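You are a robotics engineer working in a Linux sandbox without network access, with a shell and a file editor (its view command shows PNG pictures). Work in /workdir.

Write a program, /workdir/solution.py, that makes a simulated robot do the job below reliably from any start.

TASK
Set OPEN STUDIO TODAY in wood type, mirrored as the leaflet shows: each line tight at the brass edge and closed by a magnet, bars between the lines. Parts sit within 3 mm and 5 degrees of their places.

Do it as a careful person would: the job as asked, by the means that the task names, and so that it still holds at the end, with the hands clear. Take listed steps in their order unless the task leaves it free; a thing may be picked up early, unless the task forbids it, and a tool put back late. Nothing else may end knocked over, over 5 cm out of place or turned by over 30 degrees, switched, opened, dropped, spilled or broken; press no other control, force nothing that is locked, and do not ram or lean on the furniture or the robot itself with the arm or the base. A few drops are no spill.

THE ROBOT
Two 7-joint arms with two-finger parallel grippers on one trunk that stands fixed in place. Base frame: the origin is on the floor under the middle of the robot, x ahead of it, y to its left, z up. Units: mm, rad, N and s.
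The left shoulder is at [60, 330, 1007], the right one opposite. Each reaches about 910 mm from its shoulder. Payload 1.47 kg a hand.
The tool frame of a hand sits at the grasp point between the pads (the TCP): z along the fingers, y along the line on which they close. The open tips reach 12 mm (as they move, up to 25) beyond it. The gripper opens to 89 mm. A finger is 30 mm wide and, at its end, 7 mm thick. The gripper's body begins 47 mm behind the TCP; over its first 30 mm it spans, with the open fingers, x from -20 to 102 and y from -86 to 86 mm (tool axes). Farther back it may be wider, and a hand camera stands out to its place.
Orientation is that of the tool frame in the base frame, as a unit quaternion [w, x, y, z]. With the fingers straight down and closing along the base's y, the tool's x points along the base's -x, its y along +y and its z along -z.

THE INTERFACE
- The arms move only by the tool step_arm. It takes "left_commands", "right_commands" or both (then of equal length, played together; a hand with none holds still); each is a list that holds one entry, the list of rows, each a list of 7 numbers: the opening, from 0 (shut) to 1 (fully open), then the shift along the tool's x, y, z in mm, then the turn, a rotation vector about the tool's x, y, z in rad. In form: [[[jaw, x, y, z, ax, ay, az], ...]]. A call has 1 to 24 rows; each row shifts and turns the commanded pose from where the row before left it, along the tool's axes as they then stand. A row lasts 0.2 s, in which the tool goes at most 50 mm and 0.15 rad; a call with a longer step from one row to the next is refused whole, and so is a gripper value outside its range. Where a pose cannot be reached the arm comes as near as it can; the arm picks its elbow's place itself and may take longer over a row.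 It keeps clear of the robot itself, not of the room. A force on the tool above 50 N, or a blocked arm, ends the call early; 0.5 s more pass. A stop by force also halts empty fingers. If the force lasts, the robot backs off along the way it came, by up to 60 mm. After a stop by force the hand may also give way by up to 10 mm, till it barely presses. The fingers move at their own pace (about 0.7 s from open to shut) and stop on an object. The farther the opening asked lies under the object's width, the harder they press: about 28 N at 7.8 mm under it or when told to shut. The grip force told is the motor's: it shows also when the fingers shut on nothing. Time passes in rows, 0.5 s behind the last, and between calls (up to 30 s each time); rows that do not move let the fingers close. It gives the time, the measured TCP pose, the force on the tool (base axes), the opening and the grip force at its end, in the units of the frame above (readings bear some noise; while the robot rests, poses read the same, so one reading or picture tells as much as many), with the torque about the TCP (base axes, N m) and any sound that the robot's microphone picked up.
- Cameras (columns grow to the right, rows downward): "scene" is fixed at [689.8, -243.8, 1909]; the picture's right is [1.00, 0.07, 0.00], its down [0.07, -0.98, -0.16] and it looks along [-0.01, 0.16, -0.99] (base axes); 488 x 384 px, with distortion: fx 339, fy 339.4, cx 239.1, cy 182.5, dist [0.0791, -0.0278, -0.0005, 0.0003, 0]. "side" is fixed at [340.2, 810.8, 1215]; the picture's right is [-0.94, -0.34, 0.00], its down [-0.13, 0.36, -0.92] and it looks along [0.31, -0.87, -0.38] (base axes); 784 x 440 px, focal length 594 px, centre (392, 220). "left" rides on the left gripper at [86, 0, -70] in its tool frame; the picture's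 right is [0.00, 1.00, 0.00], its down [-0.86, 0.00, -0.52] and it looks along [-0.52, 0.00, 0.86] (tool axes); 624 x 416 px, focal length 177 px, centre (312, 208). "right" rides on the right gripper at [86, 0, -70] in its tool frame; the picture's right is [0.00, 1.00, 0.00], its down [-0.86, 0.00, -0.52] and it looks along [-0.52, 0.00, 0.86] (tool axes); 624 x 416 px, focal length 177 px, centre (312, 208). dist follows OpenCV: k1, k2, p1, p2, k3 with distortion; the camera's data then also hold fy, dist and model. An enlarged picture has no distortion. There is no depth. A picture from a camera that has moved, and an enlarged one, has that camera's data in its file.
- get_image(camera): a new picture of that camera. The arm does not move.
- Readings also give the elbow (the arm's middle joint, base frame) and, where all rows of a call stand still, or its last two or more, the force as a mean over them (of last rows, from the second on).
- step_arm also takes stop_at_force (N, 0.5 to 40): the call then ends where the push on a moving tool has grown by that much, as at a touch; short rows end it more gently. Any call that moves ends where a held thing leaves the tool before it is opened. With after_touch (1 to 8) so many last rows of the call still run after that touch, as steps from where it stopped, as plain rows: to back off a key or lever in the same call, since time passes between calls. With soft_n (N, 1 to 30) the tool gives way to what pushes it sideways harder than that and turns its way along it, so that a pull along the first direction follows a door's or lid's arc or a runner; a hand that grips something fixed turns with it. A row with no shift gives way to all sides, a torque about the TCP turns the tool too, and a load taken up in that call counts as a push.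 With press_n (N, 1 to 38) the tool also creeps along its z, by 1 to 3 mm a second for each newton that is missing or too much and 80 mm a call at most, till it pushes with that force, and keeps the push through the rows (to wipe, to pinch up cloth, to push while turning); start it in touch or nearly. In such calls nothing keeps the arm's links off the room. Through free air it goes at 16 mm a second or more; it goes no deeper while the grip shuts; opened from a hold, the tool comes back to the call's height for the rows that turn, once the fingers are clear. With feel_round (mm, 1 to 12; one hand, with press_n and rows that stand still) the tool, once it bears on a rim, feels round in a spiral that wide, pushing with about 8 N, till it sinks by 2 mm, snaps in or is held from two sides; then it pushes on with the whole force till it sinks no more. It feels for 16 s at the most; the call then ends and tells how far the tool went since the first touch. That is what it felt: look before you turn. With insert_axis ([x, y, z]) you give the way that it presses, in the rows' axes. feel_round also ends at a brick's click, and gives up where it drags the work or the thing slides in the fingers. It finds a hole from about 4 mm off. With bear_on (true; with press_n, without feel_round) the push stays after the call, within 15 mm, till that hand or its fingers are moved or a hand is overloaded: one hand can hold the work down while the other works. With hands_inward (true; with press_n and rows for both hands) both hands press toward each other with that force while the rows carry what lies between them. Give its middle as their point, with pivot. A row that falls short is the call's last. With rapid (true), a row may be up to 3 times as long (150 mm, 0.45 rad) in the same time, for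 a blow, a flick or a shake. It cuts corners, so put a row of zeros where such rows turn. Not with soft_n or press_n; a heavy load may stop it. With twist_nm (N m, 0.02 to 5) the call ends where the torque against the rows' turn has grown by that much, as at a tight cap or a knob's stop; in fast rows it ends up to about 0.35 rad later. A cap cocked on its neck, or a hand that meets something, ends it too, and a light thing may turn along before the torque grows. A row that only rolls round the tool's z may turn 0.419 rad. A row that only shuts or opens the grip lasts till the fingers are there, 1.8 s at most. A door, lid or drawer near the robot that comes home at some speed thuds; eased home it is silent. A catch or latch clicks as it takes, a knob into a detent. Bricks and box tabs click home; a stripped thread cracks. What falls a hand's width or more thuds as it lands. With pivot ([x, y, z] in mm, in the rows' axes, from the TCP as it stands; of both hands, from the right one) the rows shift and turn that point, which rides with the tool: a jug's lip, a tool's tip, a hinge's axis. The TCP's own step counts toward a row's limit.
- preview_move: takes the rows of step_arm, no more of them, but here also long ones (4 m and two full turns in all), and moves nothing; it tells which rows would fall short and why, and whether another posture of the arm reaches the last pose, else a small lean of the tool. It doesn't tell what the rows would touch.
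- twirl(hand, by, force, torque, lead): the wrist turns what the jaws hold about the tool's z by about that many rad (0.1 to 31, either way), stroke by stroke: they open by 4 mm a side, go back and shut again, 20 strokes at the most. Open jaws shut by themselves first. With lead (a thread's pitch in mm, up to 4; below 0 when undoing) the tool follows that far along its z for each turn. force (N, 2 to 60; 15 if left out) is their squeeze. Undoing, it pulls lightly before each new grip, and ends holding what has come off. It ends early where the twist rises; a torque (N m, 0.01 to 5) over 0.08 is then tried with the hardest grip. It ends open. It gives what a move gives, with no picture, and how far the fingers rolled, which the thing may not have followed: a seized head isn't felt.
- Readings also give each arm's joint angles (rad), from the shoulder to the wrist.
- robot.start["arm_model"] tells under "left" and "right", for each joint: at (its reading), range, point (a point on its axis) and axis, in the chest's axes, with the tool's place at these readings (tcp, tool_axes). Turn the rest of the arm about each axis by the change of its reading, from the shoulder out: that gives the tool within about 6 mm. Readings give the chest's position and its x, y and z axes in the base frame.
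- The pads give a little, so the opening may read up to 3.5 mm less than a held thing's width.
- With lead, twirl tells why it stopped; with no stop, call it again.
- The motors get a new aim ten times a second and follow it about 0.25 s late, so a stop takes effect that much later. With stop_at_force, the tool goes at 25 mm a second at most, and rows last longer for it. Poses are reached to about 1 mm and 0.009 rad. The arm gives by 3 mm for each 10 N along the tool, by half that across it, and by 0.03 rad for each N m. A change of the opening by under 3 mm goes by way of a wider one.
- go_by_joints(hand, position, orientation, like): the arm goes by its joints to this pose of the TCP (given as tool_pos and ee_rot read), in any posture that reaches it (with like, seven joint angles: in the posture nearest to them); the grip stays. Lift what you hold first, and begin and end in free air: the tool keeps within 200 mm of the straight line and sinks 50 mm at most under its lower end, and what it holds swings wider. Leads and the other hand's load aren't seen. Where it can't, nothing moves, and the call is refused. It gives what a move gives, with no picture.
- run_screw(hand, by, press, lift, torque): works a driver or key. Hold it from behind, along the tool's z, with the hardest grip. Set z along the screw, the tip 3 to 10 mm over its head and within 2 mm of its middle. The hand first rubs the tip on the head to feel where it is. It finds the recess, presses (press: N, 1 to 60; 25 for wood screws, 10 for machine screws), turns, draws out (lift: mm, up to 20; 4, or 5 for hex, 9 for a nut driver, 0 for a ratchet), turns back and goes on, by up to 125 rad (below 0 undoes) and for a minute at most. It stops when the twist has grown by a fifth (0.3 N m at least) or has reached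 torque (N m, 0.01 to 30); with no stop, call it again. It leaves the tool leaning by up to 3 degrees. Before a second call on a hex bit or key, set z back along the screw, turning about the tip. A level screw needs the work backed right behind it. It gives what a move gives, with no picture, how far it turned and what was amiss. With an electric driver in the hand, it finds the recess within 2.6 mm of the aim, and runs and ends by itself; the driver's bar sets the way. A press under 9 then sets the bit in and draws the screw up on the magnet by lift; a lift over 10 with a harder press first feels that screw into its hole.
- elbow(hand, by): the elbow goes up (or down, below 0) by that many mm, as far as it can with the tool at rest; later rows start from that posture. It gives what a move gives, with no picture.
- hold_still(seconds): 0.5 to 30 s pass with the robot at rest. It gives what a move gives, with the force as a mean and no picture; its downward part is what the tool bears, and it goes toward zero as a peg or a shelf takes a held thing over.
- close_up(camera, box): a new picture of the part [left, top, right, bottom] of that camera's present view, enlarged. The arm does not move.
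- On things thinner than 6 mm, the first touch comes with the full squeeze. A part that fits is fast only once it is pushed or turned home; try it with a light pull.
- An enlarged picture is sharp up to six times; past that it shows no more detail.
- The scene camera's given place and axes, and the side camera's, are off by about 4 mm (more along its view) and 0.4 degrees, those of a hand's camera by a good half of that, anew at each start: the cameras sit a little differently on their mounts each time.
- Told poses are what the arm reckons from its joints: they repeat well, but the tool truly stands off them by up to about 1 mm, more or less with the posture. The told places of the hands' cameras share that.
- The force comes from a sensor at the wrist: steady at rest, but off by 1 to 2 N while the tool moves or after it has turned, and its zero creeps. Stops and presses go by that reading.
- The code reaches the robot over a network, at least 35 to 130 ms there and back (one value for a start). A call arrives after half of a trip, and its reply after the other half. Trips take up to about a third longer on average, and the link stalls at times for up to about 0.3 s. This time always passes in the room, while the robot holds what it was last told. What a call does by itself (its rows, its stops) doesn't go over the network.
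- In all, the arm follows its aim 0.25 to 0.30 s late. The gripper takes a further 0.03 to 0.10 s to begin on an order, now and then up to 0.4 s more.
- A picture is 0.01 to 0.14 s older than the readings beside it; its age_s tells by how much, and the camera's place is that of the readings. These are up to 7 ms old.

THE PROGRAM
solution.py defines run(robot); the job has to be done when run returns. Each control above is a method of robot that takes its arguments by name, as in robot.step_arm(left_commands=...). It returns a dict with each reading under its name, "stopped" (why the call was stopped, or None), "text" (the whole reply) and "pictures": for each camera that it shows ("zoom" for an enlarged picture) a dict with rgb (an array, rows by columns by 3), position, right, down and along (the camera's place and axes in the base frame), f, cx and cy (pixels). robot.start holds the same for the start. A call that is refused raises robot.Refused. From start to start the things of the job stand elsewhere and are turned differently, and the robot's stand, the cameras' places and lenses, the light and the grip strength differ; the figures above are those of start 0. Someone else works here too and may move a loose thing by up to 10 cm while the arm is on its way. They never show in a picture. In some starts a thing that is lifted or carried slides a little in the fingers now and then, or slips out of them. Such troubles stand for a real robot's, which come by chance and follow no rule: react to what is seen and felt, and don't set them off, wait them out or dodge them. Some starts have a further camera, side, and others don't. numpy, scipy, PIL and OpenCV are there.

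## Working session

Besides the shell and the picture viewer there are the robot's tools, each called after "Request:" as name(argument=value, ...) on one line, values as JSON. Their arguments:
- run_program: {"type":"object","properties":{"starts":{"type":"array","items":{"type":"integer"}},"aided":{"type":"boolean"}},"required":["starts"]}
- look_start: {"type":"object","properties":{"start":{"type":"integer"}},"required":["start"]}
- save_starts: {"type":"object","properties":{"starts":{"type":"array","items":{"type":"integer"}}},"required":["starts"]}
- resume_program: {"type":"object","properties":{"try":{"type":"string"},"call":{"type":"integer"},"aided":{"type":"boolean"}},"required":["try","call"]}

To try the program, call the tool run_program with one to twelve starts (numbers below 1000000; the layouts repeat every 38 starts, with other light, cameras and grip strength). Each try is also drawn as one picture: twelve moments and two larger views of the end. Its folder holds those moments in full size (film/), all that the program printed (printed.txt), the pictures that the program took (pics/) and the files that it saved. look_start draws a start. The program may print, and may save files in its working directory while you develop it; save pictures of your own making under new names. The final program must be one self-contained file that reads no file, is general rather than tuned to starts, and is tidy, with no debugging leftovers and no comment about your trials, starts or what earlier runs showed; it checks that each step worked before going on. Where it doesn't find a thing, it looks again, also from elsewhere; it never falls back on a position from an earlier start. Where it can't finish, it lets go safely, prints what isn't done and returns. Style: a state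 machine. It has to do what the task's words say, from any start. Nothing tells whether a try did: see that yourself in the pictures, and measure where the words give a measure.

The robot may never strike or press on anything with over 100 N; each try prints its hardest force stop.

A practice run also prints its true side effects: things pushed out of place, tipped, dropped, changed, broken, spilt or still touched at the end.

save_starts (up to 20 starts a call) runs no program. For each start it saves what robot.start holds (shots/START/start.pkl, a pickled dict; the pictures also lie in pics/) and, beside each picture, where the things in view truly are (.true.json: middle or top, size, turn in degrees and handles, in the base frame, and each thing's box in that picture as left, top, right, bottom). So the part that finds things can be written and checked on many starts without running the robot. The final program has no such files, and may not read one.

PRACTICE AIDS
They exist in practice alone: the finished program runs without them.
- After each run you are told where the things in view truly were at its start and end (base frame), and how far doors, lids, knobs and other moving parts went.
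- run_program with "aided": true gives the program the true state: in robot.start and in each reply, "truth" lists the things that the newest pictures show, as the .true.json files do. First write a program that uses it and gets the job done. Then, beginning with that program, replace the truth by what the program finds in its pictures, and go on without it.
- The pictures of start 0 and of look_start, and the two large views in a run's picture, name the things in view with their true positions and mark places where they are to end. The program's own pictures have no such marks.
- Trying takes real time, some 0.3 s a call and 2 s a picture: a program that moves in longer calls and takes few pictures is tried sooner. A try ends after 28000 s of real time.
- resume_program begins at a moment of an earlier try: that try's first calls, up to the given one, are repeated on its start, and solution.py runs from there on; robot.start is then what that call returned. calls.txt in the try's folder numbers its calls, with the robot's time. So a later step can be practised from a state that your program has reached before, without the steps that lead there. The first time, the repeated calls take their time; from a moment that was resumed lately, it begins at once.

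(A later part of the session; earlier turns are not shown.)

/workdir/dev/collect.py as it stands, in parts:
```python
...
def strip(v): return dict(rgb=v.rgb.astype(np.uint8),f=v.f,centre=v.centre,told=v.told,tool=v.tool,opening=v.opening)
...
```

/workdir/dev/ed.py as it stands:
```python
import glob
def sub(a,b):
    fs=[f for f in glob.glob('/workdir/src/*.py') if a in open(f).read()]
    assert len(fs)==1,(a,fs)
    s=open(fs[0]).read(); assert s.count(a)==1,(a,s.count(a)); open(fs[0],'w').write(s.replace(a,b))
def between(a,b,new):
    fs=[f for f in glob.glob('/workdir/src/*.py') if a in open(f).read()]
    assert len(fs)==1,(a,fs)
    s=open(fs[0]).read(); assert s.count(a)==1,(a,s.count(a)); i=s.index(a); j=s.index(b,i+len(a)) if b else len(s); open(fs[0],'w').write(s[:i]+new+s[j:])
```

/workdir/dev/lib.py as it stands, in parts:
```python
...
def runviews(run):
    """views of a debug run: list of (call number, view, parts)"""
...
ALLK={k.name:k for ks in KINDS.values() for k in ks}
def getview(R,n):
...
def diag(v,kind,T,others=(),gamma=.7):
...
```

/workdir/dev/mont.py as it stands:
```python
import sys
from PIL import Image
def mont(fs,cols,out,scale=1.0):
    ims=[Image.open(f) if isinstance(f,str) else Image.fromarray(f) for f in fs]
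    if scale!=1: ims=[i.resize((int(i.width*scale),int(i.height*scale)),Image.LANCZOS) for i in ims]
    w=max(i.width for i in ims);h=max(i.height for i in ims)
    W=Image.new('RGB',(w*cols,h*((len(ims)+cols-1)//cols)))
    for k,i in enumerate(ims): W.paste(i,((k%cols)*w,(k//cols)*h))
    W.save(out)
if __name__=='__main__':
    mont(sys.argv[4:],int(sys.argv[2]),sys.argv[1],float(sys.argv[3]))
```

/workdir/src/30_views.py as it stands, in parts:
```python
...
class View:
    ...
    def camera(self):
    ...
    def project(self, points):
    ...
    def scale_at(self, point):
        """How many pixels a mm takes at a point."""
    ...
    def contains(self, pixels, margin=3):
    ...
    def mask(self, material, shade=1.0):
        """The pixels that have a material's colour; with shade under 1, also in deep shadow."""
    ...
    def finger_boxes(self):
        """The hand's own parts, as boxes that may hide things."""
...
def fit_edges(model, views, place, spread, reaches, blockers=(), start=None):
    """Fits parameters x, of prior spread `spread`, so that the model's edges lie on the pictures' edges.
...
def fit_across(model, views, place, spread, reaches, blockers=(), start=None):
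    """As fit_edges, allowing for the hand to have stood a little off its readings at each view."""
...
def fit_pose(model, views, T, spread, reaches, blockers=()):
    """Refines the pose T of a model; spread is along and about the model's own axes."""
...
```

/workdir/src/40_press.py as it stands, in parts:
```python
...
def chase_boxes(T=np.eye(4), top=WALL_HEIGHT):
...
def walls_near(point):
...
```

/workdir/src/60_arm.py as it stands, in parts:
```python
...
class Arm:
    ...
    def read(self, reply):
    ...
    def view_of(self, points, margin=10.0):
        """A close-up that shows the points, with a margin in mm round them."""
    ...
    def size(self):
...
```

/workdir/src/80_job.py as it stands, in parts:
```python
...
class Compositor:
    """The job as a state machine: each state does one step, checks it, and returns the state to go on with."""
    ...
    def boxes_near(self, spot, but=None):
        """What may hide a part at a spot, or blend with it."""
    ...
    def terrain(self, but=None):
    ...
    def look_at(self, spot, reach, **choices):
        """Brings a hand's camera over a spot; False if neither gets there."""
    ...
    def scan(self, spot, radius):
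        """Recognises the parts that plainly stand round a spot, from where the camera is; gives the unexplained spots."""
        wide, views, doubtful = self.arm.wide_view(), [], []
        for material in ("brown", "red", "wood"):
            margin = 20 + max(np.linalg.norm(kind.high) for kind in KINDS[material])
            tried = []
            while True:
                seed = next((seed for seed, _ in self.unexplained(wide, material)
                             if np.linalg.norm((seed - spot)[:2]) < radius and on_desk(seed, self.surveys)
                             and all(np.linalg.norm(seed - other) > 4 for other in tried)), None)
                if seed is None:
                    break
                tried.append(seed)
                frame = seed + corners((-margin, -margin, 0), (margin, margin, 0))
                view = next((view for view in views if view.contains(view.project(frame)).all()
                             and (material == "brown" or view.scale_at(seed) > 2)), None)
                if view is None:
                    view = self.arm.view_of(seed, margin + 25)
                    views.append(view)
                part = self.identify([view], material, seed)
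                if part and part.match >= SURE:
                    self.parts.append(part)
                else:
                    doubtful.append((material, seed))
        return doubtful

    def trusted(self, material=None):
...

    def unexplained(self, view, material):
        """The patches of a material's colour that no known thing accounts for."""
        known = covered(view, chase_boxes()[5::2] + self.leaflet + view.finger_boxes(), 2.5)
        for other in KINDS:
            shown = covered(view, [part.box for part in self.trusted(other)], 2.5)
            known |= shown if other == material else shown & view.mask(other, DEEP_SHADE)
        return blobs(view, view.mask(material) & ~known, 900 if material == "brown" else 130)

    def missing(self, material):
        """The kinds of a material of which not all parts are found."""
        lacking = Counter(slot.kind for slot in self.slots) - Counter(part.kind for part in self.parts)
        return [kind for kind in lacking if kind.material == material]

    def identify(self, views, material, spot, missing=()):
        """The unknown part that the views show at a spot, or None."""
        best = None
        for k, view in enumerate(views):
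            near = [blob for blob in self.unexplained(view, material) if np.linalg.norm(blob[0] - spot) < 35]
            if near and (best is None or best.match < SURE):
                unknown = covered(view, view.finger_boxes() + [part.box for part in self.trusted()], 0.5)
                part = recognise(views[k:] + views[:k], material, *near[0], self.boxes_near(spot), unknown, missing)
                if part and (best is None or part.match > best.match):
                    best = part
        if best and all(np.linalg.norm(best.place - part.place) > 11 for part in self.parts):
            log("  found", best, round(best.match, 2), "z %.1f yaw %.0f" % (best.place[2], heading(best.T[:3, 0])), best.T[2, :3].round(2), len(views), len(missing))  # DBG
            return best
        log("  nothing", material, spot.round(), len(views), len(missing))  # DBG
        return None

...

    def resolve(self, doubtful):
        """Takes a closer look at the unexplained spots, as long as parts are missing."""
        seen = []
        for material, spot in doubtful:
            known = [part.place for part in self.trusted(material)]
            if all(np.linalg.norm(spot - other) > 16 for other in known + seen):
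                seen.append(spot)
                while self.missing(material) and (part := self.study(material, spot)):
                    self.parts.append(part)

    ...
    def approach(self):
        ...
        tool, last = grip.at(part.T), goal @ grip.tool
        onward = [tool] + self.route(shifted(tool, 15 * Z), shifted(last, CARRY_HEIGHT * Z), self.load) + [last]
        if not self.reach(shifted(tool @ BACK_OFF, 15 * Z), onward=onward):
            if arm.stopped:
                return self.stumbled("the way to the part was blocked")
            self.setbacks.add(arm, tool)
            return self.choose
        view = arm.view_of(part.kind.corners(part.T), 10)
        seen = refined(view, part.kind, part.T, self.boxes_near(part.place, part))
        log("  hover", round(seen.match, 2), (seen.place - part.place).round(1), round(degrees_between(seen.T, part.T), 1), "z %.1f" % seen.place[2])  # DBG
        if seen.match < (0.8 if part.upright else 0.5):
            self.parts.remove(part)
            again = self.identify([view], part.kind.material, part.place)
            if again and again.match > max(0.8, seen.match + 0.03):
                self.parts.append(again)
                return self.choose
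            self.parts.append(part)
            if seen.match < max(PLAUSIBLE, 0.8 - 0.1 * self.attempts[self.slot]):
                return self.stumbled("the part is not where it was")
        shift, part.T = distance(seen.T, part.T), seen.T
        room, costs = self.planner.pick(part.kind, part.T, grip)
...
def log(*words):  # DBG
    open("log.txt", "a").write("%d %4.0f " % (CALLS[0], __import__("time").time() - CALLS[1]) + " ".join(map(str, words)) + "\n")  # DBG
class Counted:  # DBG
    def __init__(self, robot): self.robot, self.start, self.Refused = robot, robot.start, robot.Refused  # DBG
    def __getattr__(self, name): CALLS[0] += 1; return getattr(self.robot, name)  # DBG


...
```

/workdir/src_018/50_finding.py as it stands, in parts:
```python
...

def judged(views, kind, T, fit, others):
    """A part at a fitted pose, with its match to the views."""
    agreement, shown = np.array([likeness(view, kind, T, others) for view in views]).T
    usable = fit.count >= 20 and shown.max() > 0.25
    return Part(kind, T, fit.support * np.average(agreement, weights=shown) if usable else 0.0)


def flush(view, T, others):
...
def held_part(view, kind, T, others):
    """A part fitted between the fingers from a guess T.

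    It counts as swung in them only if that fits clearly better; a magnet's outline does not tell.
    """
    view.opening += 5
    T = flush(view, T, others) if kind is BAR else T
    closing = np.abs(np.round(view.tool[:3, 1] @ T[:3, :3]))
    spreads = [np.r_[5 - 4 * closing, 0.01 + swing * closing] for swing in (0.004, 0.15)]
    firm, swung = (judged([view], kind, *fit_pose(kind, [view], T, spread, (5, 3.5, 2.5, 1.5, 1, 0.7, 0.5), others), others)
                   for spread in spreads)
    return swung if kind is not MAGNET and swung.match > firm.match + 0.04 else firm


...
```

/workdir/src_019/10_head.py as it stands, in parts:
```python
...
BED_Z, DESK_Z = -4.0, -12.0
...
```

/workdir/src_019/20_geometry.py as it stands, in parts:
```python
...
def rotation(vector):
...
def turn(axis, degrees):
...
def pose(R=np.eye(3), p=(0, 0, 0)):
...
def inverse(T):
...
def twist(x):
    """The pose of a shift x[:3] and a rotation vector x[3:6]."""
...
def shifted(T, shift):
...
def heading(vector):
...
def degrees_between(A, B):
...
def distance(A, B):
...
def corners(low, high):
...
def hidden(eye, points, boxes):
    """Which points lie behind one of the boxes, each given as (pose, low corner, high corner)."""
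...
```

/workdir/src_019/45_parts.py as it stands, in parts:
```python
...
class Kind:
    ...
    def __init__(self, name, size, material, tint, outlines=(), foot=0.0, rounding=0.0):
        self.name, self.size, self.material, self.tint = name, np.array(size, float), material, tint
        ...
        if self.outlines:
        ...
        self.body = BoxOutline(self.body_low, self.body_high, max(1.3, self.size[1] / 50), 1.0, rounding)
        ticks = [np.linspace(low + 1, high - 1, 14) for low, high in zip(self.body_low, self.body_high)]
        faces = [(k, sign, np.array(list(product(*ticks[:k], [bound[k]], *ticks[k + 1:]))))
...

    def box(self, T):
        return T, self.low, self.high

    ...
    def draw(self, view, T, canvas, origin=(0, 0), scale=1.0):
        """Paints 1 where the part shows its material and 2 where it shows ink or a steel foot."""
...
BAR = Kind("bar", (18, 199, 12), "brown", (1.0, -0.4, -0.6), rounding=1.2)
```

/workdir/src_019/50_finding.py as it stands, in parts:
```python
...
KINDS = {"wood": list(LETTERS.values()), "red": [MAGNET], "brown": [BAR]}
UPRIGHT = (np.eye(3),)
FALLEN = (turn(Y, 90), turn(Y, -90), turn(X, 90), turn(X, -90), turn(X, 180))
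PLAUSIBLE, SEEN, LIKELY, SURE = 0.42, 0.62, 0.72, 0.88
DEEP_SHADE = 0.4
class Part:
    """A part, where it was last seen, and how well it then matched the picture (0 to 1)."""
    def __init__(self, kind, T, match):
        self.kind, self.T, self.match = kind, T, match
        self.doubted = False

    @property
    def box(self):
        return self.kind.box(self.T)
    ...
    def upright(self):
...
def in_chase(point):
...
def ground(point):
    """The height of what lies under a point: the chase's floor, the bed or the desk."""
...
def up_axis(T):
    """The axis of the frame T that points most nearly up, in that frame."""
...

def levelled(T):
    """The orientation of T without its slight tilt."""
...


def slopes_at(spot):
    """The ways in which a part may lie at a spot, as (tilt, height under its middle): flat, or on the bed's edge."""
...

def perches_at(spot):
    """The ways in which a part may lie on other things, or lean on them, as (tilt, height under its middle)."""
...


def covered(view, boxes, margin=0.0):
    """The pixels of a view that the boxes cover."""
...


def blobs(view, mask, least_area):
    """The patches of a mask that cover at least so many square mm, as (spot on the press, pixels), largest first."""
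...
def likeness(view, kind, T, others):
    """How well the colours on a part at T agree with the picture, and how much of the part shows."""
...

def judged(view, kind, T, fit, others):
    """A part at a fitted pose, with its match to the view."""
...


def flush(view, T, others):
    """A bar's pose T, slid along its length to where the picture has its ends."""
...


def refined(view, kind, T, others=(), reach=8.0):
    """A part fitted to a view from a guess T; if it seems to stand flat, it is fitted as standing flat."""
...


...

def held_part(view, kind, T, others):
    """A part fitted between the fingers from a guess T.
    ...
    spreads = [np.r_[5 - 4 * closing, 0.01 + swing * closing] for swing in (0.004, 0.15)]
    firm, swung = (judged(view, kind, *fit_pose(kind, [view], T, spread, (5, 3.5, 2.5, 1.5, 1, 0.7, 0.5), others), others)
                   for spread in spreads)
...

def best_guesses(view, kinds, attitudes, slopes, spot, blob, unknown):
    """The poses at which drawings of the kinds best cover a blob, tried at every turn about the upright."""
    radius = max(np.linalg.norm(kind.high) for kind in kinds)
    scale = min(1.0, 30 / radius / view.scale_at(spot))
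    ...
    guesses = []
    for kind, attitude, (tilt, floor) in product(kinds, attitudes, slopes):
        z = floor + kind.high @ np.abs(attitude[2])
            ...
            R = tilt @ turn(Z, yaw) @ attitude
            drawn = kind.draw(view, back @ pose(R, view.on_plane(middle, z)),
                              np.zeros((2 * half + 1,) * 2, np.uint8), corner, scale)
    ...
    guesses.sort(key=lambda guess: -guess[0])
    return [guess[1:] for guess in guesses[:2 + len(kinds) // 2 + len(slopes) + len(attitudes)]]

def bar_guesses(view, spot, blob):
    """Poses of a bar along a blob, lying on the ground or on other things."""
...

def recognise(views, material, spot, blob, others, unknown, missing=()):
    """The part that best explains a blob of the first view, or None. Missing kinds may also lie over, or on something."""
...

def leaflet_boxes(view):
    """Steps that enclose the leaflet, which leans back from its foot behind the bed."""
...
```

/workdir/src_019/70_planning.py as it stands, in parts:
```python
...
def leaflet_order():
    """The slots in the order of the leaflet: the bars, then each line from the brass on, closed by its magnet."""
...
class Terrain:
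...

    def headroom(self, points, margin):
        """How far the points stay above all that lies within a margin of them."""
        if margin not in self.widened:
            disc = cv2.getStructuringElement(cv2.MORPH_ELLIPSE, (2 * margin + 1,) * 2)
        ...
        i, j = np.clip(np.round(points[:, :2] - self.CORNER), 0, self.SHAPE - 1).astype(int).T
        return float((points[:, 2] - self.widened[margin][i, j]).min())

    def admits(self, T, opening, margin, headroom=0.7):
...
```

```bash
cd /workdir && python - <<'E'
exec(open('dev/ed.py').read())
# ---- Kind: coarse samples
between('''        ticks = [np.linspace(low + 1, high - 1, 14)''','''    def box(self, T):''','''        self.skin, self.skin_normals = self._skin(14)

    def _skin(self, count):
        """A grid of points on each face of the body, and their normals, as long as the faces are large."""
        ticks = [np.linspace(low + 1, high - 1, count) for low, high in zip(self.body_low, self.body_high)]
        faces = [(sign * np.eye(3)[k] * np.prod(np.delete(self.size, k)), list(product(*ticks[:k], [bound[k]], *ticks[k + 1:])))
                 for k in range(3) for sign, bound in ((-1, self.body_low), (1, self.body_high))]
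        return np.vstack([points for _, points in faces]), np.repeat([normal for normal, _ in faces], count ** 2, 0)

    def speckles(self, count):
        """A few points on each face, their normals, and which of them are ink or steel."""
        points, normals = self._skin(count)
        dark = (normals[:, 2] < 0) & (self.low[2] < self.body_low[2])
        for outline in self.outlines:
            dark ^= (normals[:, 2] > 0) & [cv2.pointPolygonTest(np.float32(outline), p[:2], False) > 0 for p in points]
        points[dark, 2] = np.sign(normals[dark, 2]) * self.high[2]
        return points, normals, dark

''')
sub('''UPRIGHT = (np.eye(3),)
FALLEN = (turn(Y, 90), turn(Y, -90), turn(X, 90), turn(X, -90), turn(X, 180))
''','')
sub('''        self.doubted = False

    @property
    def box''','''        self.doubted = self.seen_from_sides = False

    @property
    def box''')
between('def perches_at(spot):','def covered(','')
between('def judged(','def flush(','''def judged(views, kind, T, fit, others):
    """A part at a fitted pose, with its match to the views."""
    agreement, shown = np.array([likeness(view, kind, T, others) for view in views]).T
    return Part(kind, T, fit.support * (agreement @ shown) / shown.sum() if fit.count >= 20 and shown.max() > 0.25 else 0.0)


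''')
between('def refined(','def held_part(','''def slid(view, kind, T, others, reaches):
    """A part fitted to a view from a guess T, whose height and tilt are kept."""
    def moved(x):
        return shifted(pose(rotation(x[3:]) @ T[:3, :3], T[:3, 3]), x[:3])

    back = inverse(view.camera)
    fit = fit_edges(kind, [view], lambda x, _: back @ moved(x), (3, 3, 0.03, 0, 0, 0.1), reaches, others)
    return judged([view], kind, moved(fit.x), fit, others)


def flat_height(kind, T):
    """The height of a part's middle if it lies flat on the ground near the pose T."""
    heights = {ground(T[:3, 3] + shift) + kind.high @ np.abs(up_axis(T)) for shift in (3 * X, -3 * X, 3 * Y, -3 * Y)}
    return min(heights, key=lambda z: abs(z - T[2, 3]))


def refined(view, kind, T, others=(), reach=8.0):
    """A part fitted to a view from a guess T; if it seems to stand flat, it is fitted as standing flat."""
    T = flush(view, T, others) if kind is BAR else T
    reaches = [r for r in (8.0, 5.0, 3.5, 2.5) if r <= min(reach, kind.size.max() / 7)]
    T, _ = fit_pose(kind, [view], T, (6, 6, 6, 0.12, 0.12, 0.2), reaches + [2.0, 1.5], others)
    T, fit = fit_pose(kind, [view], T, (4, 4, 4, 0.15, 0.15, 0.15), (1.5, 1.0, 0.7), others)
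    best = judged([view], kind, T, fit, others)
    eye, points, height = view.camera[:3, 3], kind.corners(T), flat_height(kind, T)
    if best.match < 0.3:
        return best
    sunk = min(map(ground, points)) - points[:, 2].min()
    best.match *= np.clip(1.4 - 0.1 * sunk, 0.3, 1.0)
    if tilt_of(T) < 25 and T[2, 3] - height < 0.05 * np.linalg.norm(eye - T[:3, 3]):
        place = eye + (T[:3, 3] - eye) * (height - eye[2]) / (T[2, 3] - eye[2])
        flat = slid(view, kind, pose(levelled(T), place), others, (2.0, 1.5, 1.0, 0.7))
        allowance = 0.25 if sunk > 1 and in_chase(T[:3, 3]) else 0.1 if degrees_between(flat.T, T) < 5 else 0.03
        if flat.match > best.match - allowance:
            return flat
    return best


def seen_again(view, part, others):
    """A known part fitted to a new view; a height and tilt that were seen from the sides are kept."""
    if part.seen_from_sides:
        return slid(view, part.kind, part.T, others, (3.5, 2.5, 2.0, 1.5, 1.0, 0.7))
    return refined(view, part.kind, part.T, others)


def triangulated(views, kind, T, others):
    """A part fitted to views from several sides, from a guess T."""
    T, _ = fit_pose(kind, views, T, (4, 4, 4, 0.2, 0.2, 0.2), (3.5, 2.5, 2.0, 1.5, 1.5, 1.2), others)
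    seen = {id(view): inverse(view.camera) @ T for view in views}
    fit = fit_across(kind, views, lambda x, view: seen[id(view)] @ twist(x), (2, 2, 2, 0.1, 0.1, 0.1), (1.5, 1.0, 0.7), others)
    part = judged(views, kind, T @ twist(fit.x), fit, others)
    height = flat_height(kind, part.T)
    if tilt_of(part.T) < 4 and abs(part.place[2] - height) < 2:
        part.T = pose(levelled(part.T), (*part.place[:2], height))
    part.seen_from_sides = True
    return part


''')
sub('''def levelled(T):''','''def tilt_of(T):
    """By how many degrees a part at T is off lying on one of its faces."""
    return np.degrees(np.arccos(min(1.0, np.abs(T[2, :3]).max())))


def levelled(T):''')
sub("firm, swung = (judged(view, kind,","firm, swung = (judged([view], kind,")
sub('''def best_guesses(view, kinds, attitudes, slopes, spot, blob, unknown):
    """The poses at which drawings of the kinds best cover a blob, tried at every turn about the upright."""
''','''def upright_guesses(view, kinds, spot, blob, unknown):
    """The poses at which drawings of the kinds, standing upright and turned every way, best cover a blob."""
''')
between('''    for kind, attitude, (tilt, floor) in product(kinds, attitudes, slopes):''','''            drawn = kind.draw(view, back @ pose(R, view''','''    for kind, (tilt, floor) in product(kinds, slopes_at(spot)):
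        z, scores = floor + kind.high[2], []
        for yaw in range(0, 180 if kind.reversible else 360, 10):
            R = tilt @ turn(Z, yaw)
''')
sub("guesses[:2 + len(kinds) // 2 + len(slopes) + len(attitudes)]]","guesses[:3 + len(kinds) // 2 + len(slopes_at(spot))]]")
between('def recognise(','def leaflet_boxes(','''class Hull:
    """The space round a spot, in cells; each tells for each view how its pixel speaks for a part's face being there."""

    CELL, SHAPE = 2.0, np.array([50, 50, 42])

    def __init__(self, views, material, spot, fresh, others, terrain):
        self.spot, self.corner = spot, np.r_[spot[:2] - self.CELL * self.SHAPE[:2] / 2, DESK_Z - 6]
        cells = self.corner + self.CELL * (np.argwhere(np.ones(self.SHAPE)) + 0.5)
        self.solid = np.float32(cells[:, 2] < terrain.heights(cells, 0) - 2.5)
        self.eyes = np.array([view.camera[:3, 3] for view in views])
        self.votes = np.zeros((2, len(cells), len(views)), np.float32)
        for k, view in enumerate(views):
            u = view.project(cells)
            shows = view.contains(u) & ~hidden(self.eyes[k], cells, view.finger_boxes() + walls_near(spot) + others)
            columns, rows = np.round(u[shows]).astype(int).T
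            self.votes[0, shows, k] = (np.float32(fresh[k]) - ~view.mask(material, DEEP_SHADE))[rows, columns]
            self.votes[1, shows, k] = 0.2 - view.mask(material)[rows, columns]
        self.votes = self.votes.reshape(-1, len(views))

    def scores(self, speckles, R, p):
        """How well a part agrees with the views at each of many orientations R and places p."""
        points, normals, dark = speckles
        cells = ((points @ R.transpose(0, 2, 1) + (p - self.corner)[:, None]) / self.CELL).astype(int)
        cells = np.ravel_multi_index(np.moveaxis(cells, -1, 0), self.SHAPE, mode="clip")
        sight = self.eyes - p[:, None]
        facing = np.maximum(normals @ (sight / np.linalg.norm(sight, axis=-1, keepdims=True) @ R).transpose(0, 2, 1), 0)
        return (facing * self.votes[cells + dark * len(self.solid)]).sum((1, 2)) - 3000 * self.solid[cells].sum(1)

    def guesses(self, kind):
        """The poses, however tilted or raised, that agree best: found by climbing from many random ones."""
        random, speckles = np.random.default_rng(0), kind.speckles(6)
        R = Rotation.random(4000, random).as_matrix()
        rise = random.uniform(ground(self.spot) + 5, 42, (len(R), 1))
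        p = self.spot + (self.eyes[0] - self.spot) * (rise - self.spot[2]) / (self.eyes[0, 2] - self.spot[2])
        p += random.normal(0, 6, p.shape) * [1, 1, 0]
        scores = self.scores(speckles, R, p)
        for count, stride in ((80, 5), (70, 4), (60, 4), (50, 3), (40, 3), (35, 2), (30, 2), (25, 1.5), (20, 1), (20, 1)):
            best = np.argsort(-scores)[:count]
            steps = random.normal(0, stride, (count, 24, 6)) * np.sign(np.arange(24))[:, None]
            R = Rotation.from_rotvec(0.06 * steps[..., 3:].reshape(-1, 3)).as_matrix() @ np.repeat(R[best], 24, 0)
            p = (p[best, None] + 0.6 * steps[..., :3]).reshape(-1, 3)
            scores = self.scores(speckles, R, p)
            best = scores.reshape(count, 24).argmax(1) + 24 * np.arange(count)
            R, p, scores = R[best], p[best], scores[best]
        chosen = []
        for T in (pose(R[k], p[k]) for k in np.argsort(-scores)):
            if all(degrees_between(T, other) > 15 or distance(T, other) > 5 for other in chosen):
                chosen.append(T)
        return chosen[:5] + variants(kind, chosen[0])


def variants(kind, T):
    """The other poses at which a part's body fills about the same room as at T."""
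    middle = pose(p=(kind.body_low + kind.body_high) / 2)
    return [T @ middle @ pose(turn(Z, flip) @ turn(Y, roll)) @ inverse(middle)
            for flip, roll in product((0, 180), (0, 90, 180, 270))][1:]


def best_of(parts):
    """The part that matches best, if any is likely."""
    return max((part for part in parts if part.match >= LIKELY), key=lambda part: part.match, default=None)


''')
sub('''    def headroom(self, points, margin):
        """How far the points stay above all that lies within a margin of them."""
''','''    def heights(self, points, margin):
        """The height of the tallest thing within a margin of each point."""
''')
sub('''        return float((points[:, 2] - self.widened[margin][i, j]).min())
''','''        return self.widened[margin][i, j]

    def headroom(self, points, margin):
        """How far the points stay above all that lies within a margin of them."""
        return float((points[:, 2] - self.heights(points, margin)).min())
''')
between('    def unexplained(self, view, material):','    def missing(self','''    def fresh(self, view, material, parts):
        """The pixels of a material's colour that neither the parts nor the press and the hand account for."""
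        known = covered(view, chase_boxes()[5::2] + self.leaflet + view.finger_boxes(), 2.5)
        for other in KINDS:
            shown = covered(view, [part.box for part in parts if part.kind.material == other], 2.5)
            known |= shown if other == material else shown & view.mask(other, DEEP_SHADE)
        return view.mask(material) & ~known

    def unexplained(self, view, material):
        """The patches of a material's colour that no trusted part accounts for."""
        return blobs(view, self.fresh(view, material, self.trusted()), 900 if material == "brown" else 130)

''')
between('    def identify(self, views','    def resolve(self','''    def is_new(self, part):
        return part is not None and all(np.linalg.norm(part.place - other.place) > 11 for other in self.parts)

    def identify(self, view, material, spot):
        """The unknown bar or upright part that a view shows at a spot, or None."""
        near = next((blob for blob in self.unexplained(view, material) if np.linalg.norm(blob[0] - spot) < 35), None)
        if near is None:
            return None
        unknown = covered(view, view.finger_boxes() + [part.box for part in self.trusted()], 0.5)
        guesses = (bar_guesses(view, *near) if material == "brown"
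                   else upright_guesses(view, KINDS[material], *near, unknown))
        part = best_of(refined(view, kind, T, self.boxes_near(spot)) for kind, T in guesses)
        note(part, material, spot, 1)  # DBG
        return part if self.is_new(part) else None

    def make_out(self, views, material, spot, likely):
        """The missing part that views from several sides show at a spot, however it lies; or None."""
        others = self.boxes_near(spot)
        parts = [triangulated(views, likely.kind, likely.T, others)] if likely else []
        hull = Hull(views, material, spot, [self.fresh(view, material, self.parts) for view in views], others, self.terrain())
        for kind in self.missing(material):
            if all(part.match < SURE or not part.upright for part in parts):
                parts += [triangulated(views, kind, T, others) for T in hull.guesses(kind)]
        note(best_of(parts), material, spot, len(views), [round(p.match, 2) for p in parts])  # DBG
        return best_of(filter(self.is_new, parts))

    def study(self, material, spot):
        """The part at a spot, as seen from above and, unless it plainly stands upright, from the sides; or None."""
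        views, part = [], None
        if self.look_at(spot, 200):
            views.append(self.arm.view_of(spot, 130 if material == "brown" else 65))
            spot = next((seed for seed, _ in self.unexplained(views[0], material) if np.linalg.norm(seed - spot) < 35), None)
            if spot is None:
                return None
            part = self.identify(views[0], material, spot)
        if material == "brown" or part and part.match >= SURE and tilt_of(part.T) < 1:
            return part
        for rolls in ((60, 90, 30), (-60, -90, -30), (150, -150, 0)):
            if self.look_at(spot, 230, leans=(55, 40), rolls=rolls):
                views.append(self.arm.view_of(spot, 55))
        return self.make_out(views, material, spot, part) or part if views[1:] else part

''')
sub("part = self.identify([view], material, seed)\n                if part and part.match >= SURE:","part = self.identify(view, material, seed)\n                if part and part.match >= SURE and (tilt_of(part.T) < 1 or not in_chase(part.place)):")
sub("seen = refined(view, part.kind, part.T, self.boxes_near(part.place, part))\n        log(\"  hover\"","seen = seen_again(view, part, self.boxes_near(part.place, part))\n        log(\"  hover\"")
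sub("again = self.identify([view], part.kind.material, part.place)","again = self.identify(view, part.kind.material, part.place)")
sub("class Counted:  # DBG",'''def note(best, material, spot, n, more=""):  # DBG
    if best: log("  found", best, round(best.match, 2), "z %.1f yaw %.0f" % (best.place[2], heading(best.T[:3, 0])), best.T[2, :3].round(2), n, more)  # DBG
    else: log("  nothing", material, spot.round(), n, more)  # DBG
class Counted:  # DBG''')
E
cat dev/t10.py; grep -h " 4 [0-9]*$\| 3 [1-9][0-9]*$" runs/01[89]*/log.txt | grep -c "found\|nothing"
```

```text
exec(open('dev/lib.py').read())
import time
def trial(run,calls,spot,miss,material='wood',drop=25,keep=()):
    R=runviews('/workdir/runs/'+run); V=[getview(R,n) for n in calls]; views=[v for v,_ in V]; spot=np.array(spot,float)
    parts=[p for p in V[0][1] if np.linalg.norm((p.place-spot)[:2])>drop]
    J=Compositor.__new__(Compositor); J.parts=parts+list(keep); J.leaflet=[]; J.slots=leaflet_order()
    others=J.boxes_near(spot)
    for k,v in enumerate(views):
        t=time.time()
        near=[b for b in J.unexplained(v,material) if np.linalg.norm(b[0]-spot)<35]
        if not near: print('no blob'); continue
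        unknown=covered(v,v.finger_boxes()+[p.box for p in J.parts if not p.doubted],.5)
        p=recognise(views[k:]+views[:k],material,*near[0],others,unknown,[ALLK[m] for m in miss])
        print(run,calls[k],p and (p.kind.name,round(p.match,2),p.place.round(1),p.T[2,:3].round(2),p.T[:3,2].round(2)),round(time.time()-t,1))
if __name__=='__main__':
    trial('018_start16',[436,439,443,446],(-60,159,10),'N')
    trial('018_start35',[885,888,892,895],(-59,74,6),'Y')
    trial('018_start35',[917,920,924,927],(-59,74,6),'Y')
    R=runviews('/workdir/runs/018_start16'); v,parts=getview(R,423); p=[p for p in parts if p.kind.name=='N'][0]
    s=refined(v,p.kind,p.T,near(parts,p)); print(s.match,likeness(v,p.kind,s.T,near(parts,p)),s.place)
    mont([diag(v,p.kind,s.T,near(parts,p)),np.repeat(255*v.mask('wood',DEEP_SHADE)[...,None].astype(np.uint8),3,2)],2,'pics/a.png')
58
```

```bash
cd /workdir && python - <<'E'
exec(open('dev/ed.py').read())
sub("if part and part.match >= SURE and (tilt_of(part.T) < 1 or not in_chase(part.place)):","if is_plain(part):")
sub('''if material == "brown" or part and part.match >= SURE and tilt_of(part.T) < 1:''','''if material == "brown" or is_plain(part):''')
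sub('''def best_of(parts):''','''def is_plain(part):
    """Whether one view is enough to tell how a part lies."""
    return part is not None and part.match >= SURE and (tilt_of(part.T) < 1 or not in_chase(part.place))


def best_of(parts):''')
E
cat > dev/t10.py <<'E'
exec(open('dev/lib.py').read())
import time,re
def events(pat):
    out=[]
    for d in sorted(glob.glob('runs/'+pat)):
        last=None
        for l in open(d+'/log.txt'):
            m=re.match(r'(\d+) +\d+ +(found (\w+) at \((\S+), (\S+)\).*|nothing (\w+) \[ *(\S+) +(\S+) .*)\] ([234]) (\d+|\[.*\])$',l.strip())
            if m:
                mat=ALLK[m[3]].material if m[3] else m[6]; spot=np.array([float(m[4] or m[7]),float(m[5] or m[8]),6.])
                if last is None or np.linalg.norm(spot-last)>4: out.append((d,int(m[1]),mat,spot,int(m[9]),re.sub(' +',' ',l.strip())[9:75]))
                last=spot
    return out
def trial(d,n,mat,spot,nv):
    R=runviews('/workdir/'+d); calls=[k for k in R if k<=n][-nv:]; V=[getview(R,k) for k in calls]; views=[v for v,_ in V]
    J=Compositor.__new__(Compositor); J.parts=V[0][1]; J.leaflet=[]; J.slots=leaflet_order()
    spot=next((s for s,_ in J.unexplained(views[0],mat) if np.linalg.norm(s-spot)<35),spot)
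    p=J.identify(views[0],mat,spot); t=time.time()
    return J,views,J.make_out(views,mat,spot,p),time.time()-t
NOTE=[]
def note(best,material,spot,n,more=''): NOTE[:]=[more]
if __name__=='__main__':
    ims=[]; ev=events(sys.argv[1]); ev=[ev[int(i)] for i in sys.argv[2].split(',')] if sys.argv[2:] else ev
    for i,(d,n,mat,spot,nv,line) in enumerate(ev):
        J,views,p,t=trial(d,n,mat,spot,nv)
        print(i,d[5:],n,line,'=>',p and (p.kind.name,round(float(p.match),2),p.place.round(1).tolist(),p.T[2,:3].round(2).tolist()),round(t,1),' '.join('%d'%(100*m) for m in NOTE[0][:14]),flush=True)
        for v in views[:4]:
            im=diag(v,p.kind,p.T,J.boxes_near(spot)) if p else v.rgb.astype(np.uint8)
            u=v.project(p.place if p else spot).astype(int); h=int(36*v.scale_at(spot)); im=cv2.getRectSubPix(im,(2*h,2*h),(float(u[0]),float(u[1])))
            im=cv2.resize(im,(190,190),interpolation=cv2.INTER_AREA); cv2.putText(im,str(i),(2,16),0,.6,(0,255,255),2); ims.append(im)
        ims+=[ims[-1]*0]*(4-len(views))
    mont(ims,8,'pics/%s.png'%os.environ.get('O','a'))
E
(O=b python dev/t10.py '018*' > /tmp/o18.txt 2>&1 &); python dev/t10.py '019*' 2>&1 | cut -c1-220
```

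```text
0 019_start12 93 und P at (10, -439) 0.79 z -0.5 yaw 141 [-0. 0. 1.] 4 2 => ('P', 0.83, [9.4, -439.0, -0.5], [0.0, 0.0, 1.0]) 4.7 83 30 24 39 39 23 39 12 30 12 39 23 83 49
1 019_start12 278 ound magnet at (83, 122) 0.97 z 18.3 yaw -179 [ 0.02 1. -0.01] 4 1 => ('magnet', 0.97, [82.1, 122.8, 14.0], [-0.0, -1.0, -0.0]) 4.9 96 96 30 36 12 97 12 35 31
2 019_start15 216 ound E at (76, 5) 0.95 z 19.4 yaw 70 [ 0.23 0.5 -0.84] 4 1 => ('E', 0.76, [75.9, 5.0, 19.2], [0.23, 0.5, -0.83]) 4.1 66 67 34 35 2 34 76 67 76 35 2
3 019_start15 261 ound E at (-3, 163) 1.0 z 7.5 yaw 90 [-0. -0. -1.] 4 1 => ('E', 0.86, [-2.7, 163.0, 7.5], [0.0, -0.0, -1.0]) 2.5 57 40 63 39 57 86 39 4 65 4 40 84
4 019_start15 510 found U at (-26, -166) 0.92 z 9.5 yaw 171 [1. 0. 0.] 4 1 => ('U', 0.86, [-25.6, -166.0, 9.5], [1.0, 0.0, 0.0]) 3.4 86 82 57 56 4 56 28 82 28 57 2
5 019_start15 599 found D at (-79, 149) 1.0 z 7.4 yaw 180 [-1. 0. -0.09] 4 1 => ('D', 0.92, [-77.8, 149.8, 8.5], [-1.0, 0.0, -0.0]) 3.5 91 92 35 57 36 1 35 44 92 44 36 2
6 019_start21 364 ound I at (-9, 41) 0.87 z 10.1 yaw -0 [0.89 0.01 0.45] 4 1 => ('I', 0.86, [-10.1, 40.2, 10.9], [-0.89, -0.0, 0.46]) 4.3 86 86 75 76 32 14 75 57 86 57 75 14
7 019_start25 356 ound S at (139, -128) 0.89 z 8.0 yaw 113 [-0. -1. 0.] 4 1 => ('S', 0.92, [138.8, -127.7, 8.0], [-0.0, 1.0, -0.0]) 2.9 89 91 77 76 23 76 37 92 37 76 22
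8 019_start25 439 ound T at (67, 82) 1.0 z 18.5 yaw 93 [-0.91 0.38 -0.18] 4 1 => ('T', 0.87, [67.1, 82.0, 18.8], [-0.91, 0.38, -0.17]) 3.6 87 86 75 31 4 86 4 34 75
9 019_start28 266 ound N at (-4, -131) 0.95 z 8.6 yaw 12 [1. 0.08 0.05] 4 1 => ('N', 0.91, [-2.7, -130.7, 10.0], [-1.0, 0.0, 0.0]) 3.8 91 90 53 6 55 30 91 30 56 6
10 019_start28 416 ound S at (200, -180) 0.98 z -1.0 yaw 96 [-1. 0. -0.] 4 1 => ('S', 0.98, [200.2, -180.6, -1.0], [1.0, 0.0, -0.0]) 2.9 98 98 40 39 51 70 40 2 98 2 40 70
11 019_start28 461 ound S at (-3, -161) 0.99 z 7.0 yaw -51 [-1. 0. 0.] 4 1 => ('S', 0.97, [-2.8, -161.5, 7.0], [-1.0, -0.0, 0.0]) 3.8 97 95 56 59 55 59 2 96 2 60 55
12 019_start29 620 found O at (-68, 50) 0.95 z 20.7 yaw -87 [0.02 0.99 0.12] 4 2 => ('O', 0.86, [-65.6, 51.4, 20.0], [0.0, 1.0, 0.0]) 7.1 86 86 40 41 21 41 16 85 17 41 17 28 28 35
13 019_start29 636 nothing wood [-53. -89. 20.] 4 1 => None 4.9 17 8 9 7 14 11 15 14 14 22 16 9
14 019_start29 675 nothing wood [-60. -76. 6.] 4 1 => None 5.2 22 11 12 9 6 7 23 11 13 22 23 11
15 019_start3 178 ound P at (139, -102) 1.0 z -0.5 yaw -156 [-0.99 0.01 -0.15] 4 1 => ('P', 0.92, [140.5, -101.2, -0.5], [1.0, -0.0, -0.0]) 3.6 92 87 62 3 28 62 87 62 27 2
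16 019_start3 220 ound P at (1, -159) 0.97 z 7.5 yaw -71 [-1. 0. 0.] 4 1 => ('P', 0.86, [0.6, -157.7, 7.5], [1.0, -0.0, -0.0]) 3.0 86 81 59 60 1 60 42 80 42 60 1
17 019_start3 571 found magnet at (-4, 57) 0.96 z 18.0 yaw -160 [ 0. 1. -0.] 4 1 => ('magnet', 0.92, [-3.8, 56.4, 18.0], [0.0, 1.0, 0.0]) 4.1 92 92 53 53 28 53 12 92 12 53 28
18 019_start3 607 found magnet at (-3, 63) 0.95 z 18.0 yaw 20 [ 0. -1. -0.] 4 1 => ('magnet', 0.98, [-3.0, 63.0, 18.0], [0.0, 1.0, 0.0]) 3.9 97 98 12 34 25 98 25 37 12
19 019_start3 644 found magnet at (1, 159) 0.97 z 15.8 yaw -30 [-0.02 -1. -0.04] 4 1 => ('magnet', 0.93, [1.3, 159.4, 14.0], [0.0, 1.0, -0.0]) 2.4 93 93 9 48 28 93 28 48 9
20 019_start33 474 found magnet at (24, -299) 0.93 z 8.0 yaw -42 [ 1. 0. -0.] 4 1 => ('magnet', 0.97, [24.5, -299.1, 8.0], [1.0, -0.0, -0.0]) 2.0 97 97 5 59 23 97 24 59 5
21 019_start33 487 found I at (-4, -248) 0.88 z 4.7 yaw 159 [-0.99 0.14 -0.03] 4 1 => ('I', 0.91, [-3.6, -248.2, 2.5], [1.0, -0.0, -0.0]) 2.4 91 90 91 48 47 3 47 30 91 31 47 3
22 019_start33 737 found magnet at (3, 141) 1.0 z 8.0 yaw -157 [1. 0. 0.] 4 1 => ('magnet', 0.99, [2.9, 141.3, 8.0], [-1.0, -0.0, -0.0]) 3.8 99 99 23 41 4 99 4 41 27
23 019_start4 292 othing wood [ 57. -31. 6.] 4 1 => None 3.8 2 7 3 8 5 5 9 5 3 12 5 6
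24 019_start4 318 ound magnet at (53, -49) 0.9 z 35.2 yaw 14 [1. 0. 0.] 4 1 => ('magnet', 0.95, [53.5, -48.7, 36.2], [-1.0, -0.01, 0.01]) 4.1 95 94 43 40 1 95 1 40 43
25 019_start4 490 found D at (-6, 19) 0.79 z 20.0 yaw -91 [0. 1. 0.] 4 1 => ('D', 0.75, [-6.0, 18.7, 20.0], [0.0, 1.0, -0.0]) 4.8 75 64 38 36 19 37 31 64 32 39 19
26 019_start4 576 nothing wood [29. 13. 20.] 4 1 => ('I', 0.98, [25.8, 4.5, 24.8], [-0.82, 0.05, 0.57]) 4.5 98 98 54 50 37 19 55 56 98 56 55 19
27 019_start4 620 found D at (70, -160) 0.92 z 16.0 yaw 30 [-0. -1. -0.] 4 2 => ('D', 0.91, [70.0, -159.6, 16.0], [-0.0, 1.0, 0.0]) 4.8 91 83 41 41 13 41 32 83 32 41 15 26 26 22
28 019_start4 636 nothing wood [29. 13. 20.] 4 1 => ('I', 0.99, [26.0, 4.4, 25.0], [-0.82, 0.05, 0.57]) 4.2 99 99 99 54 38 15 49 56 99 56 49 15
29 019_start4 680 found D at (70, -159) 0.96 z 16.0 yaw 30 [ 0. -1. 0.] 4 2 => ('D', 0.92, [70.0, -159.3, 16.0], [-0.0, 1.0, -0.0]) 5.2 85 92 41 42 33 42 15 92 14 41 33 22 25 25
30 019_start4 696 nothing wood [29. 13. 20.] 4 1 => ('I', 0.98, [26.1, 4.3, 24.7], [-0.83, 0.06, 0.56]) 5.9 98 98 98 98 98 18 54 57 98 57 53 17
31 019_start4 753 found D at (70, -160) 0.95 z 16.0 yaw 30 [ 0. -1. -0.] 4 2 => ('D', 0.91, [69.9, -159.5, 16.0], [0.0, 1.0, 0.0]) 5.3 91 86 39 40 12 39 30 86 30 40 12 26 21 26
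32 019_start4 769 nothing wood [29. 16. 20.] 4 1 => ('I', 0.99, [25.9, 4.4, 25.0], [0.82, -0.05, 0.57]) 5.0 99 99 55 39 18 99 17 37 56
33 019_start4 781 nothing wood [29. -8. 6.] 4 1 => ('I', 1.0, [26.0, 4.3, 24.5], [-0.83, 0.06, 0.56]) 4.1 100 100 100 100 69 69 73 21 100 23 74 69
34 019_start4 793 nothing wood [35. 12. 6.] 4 1 => ('I', 1.0, [26.2, 4.9, 25.0], [0.83, -0.05, 0.56]) 4.7 100 100 100 26 70 72 100 72 71 27
35 019_start4 836 found D at (70, -159) 0.94 z 16.0 yaw 30 [-0. -1. 0.] 4 2 => ('D', 0.92, [70.1, -159.4, 16.0], [-0.0, 1.0, -0.0]) 4.8 86 92 43 41 30 42 20 92 10 42 31 24 25 24
36 019_start4 852 nothing wood [29. 13. 20.] 4 1 => ('I', 1.0, [25.9, 4.3, 24.8], [0.82, -0.05, 0.57]) 3.7 99 99 100 57 51 9 99 15 51 57
37 019_start4 909 found D at (70, -159) 0.95 z 16.0 yaw 30 [ 0. -1. -0.] 4 2 => ('D', 0.91, [70.1, -159.3, 16.0], [-0.0, 1.0, -0.0]) 4.6 91 86 39 39 13 39 28 86 33 40 16 25 25 25
38 019_start4 925 nothing wood [29. 16. 20.] 4 1 => ('I', 0.99, [26.1, 4.3, 25.1], [0.82, -0.05, 0.57]) 3.9 99 98 99 36 15 51 56 99 57 51 14
```

```bash
cd /workdir && cut -c1-200 /tmp/o18.txt | sed 's/[-0-9]*\.[0-9]* z/ z/; s/yaw[^=]*//' ; python dev/t10.py '019*' 0,2,3,12,13,14,25,26 >/dev/null
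```

```text
Traceback (most recent call last):
  File "/workdir/dev/t10.py", line 32, in <module>
    mont(ims,8,'pics/%s.png'%os.environ.get('O','a'))
    ~~~~^^^^^^^^^^^^^^^^^^^^^^^^^^^^^^^^^^^^^^^^^^^^^
  File "/workdir/dev/mont.py", line 6, in mont
    w=max(i.width for i in ims);h=max(i.height for i in ims)
ValueError: max() iterable argument is empty
```

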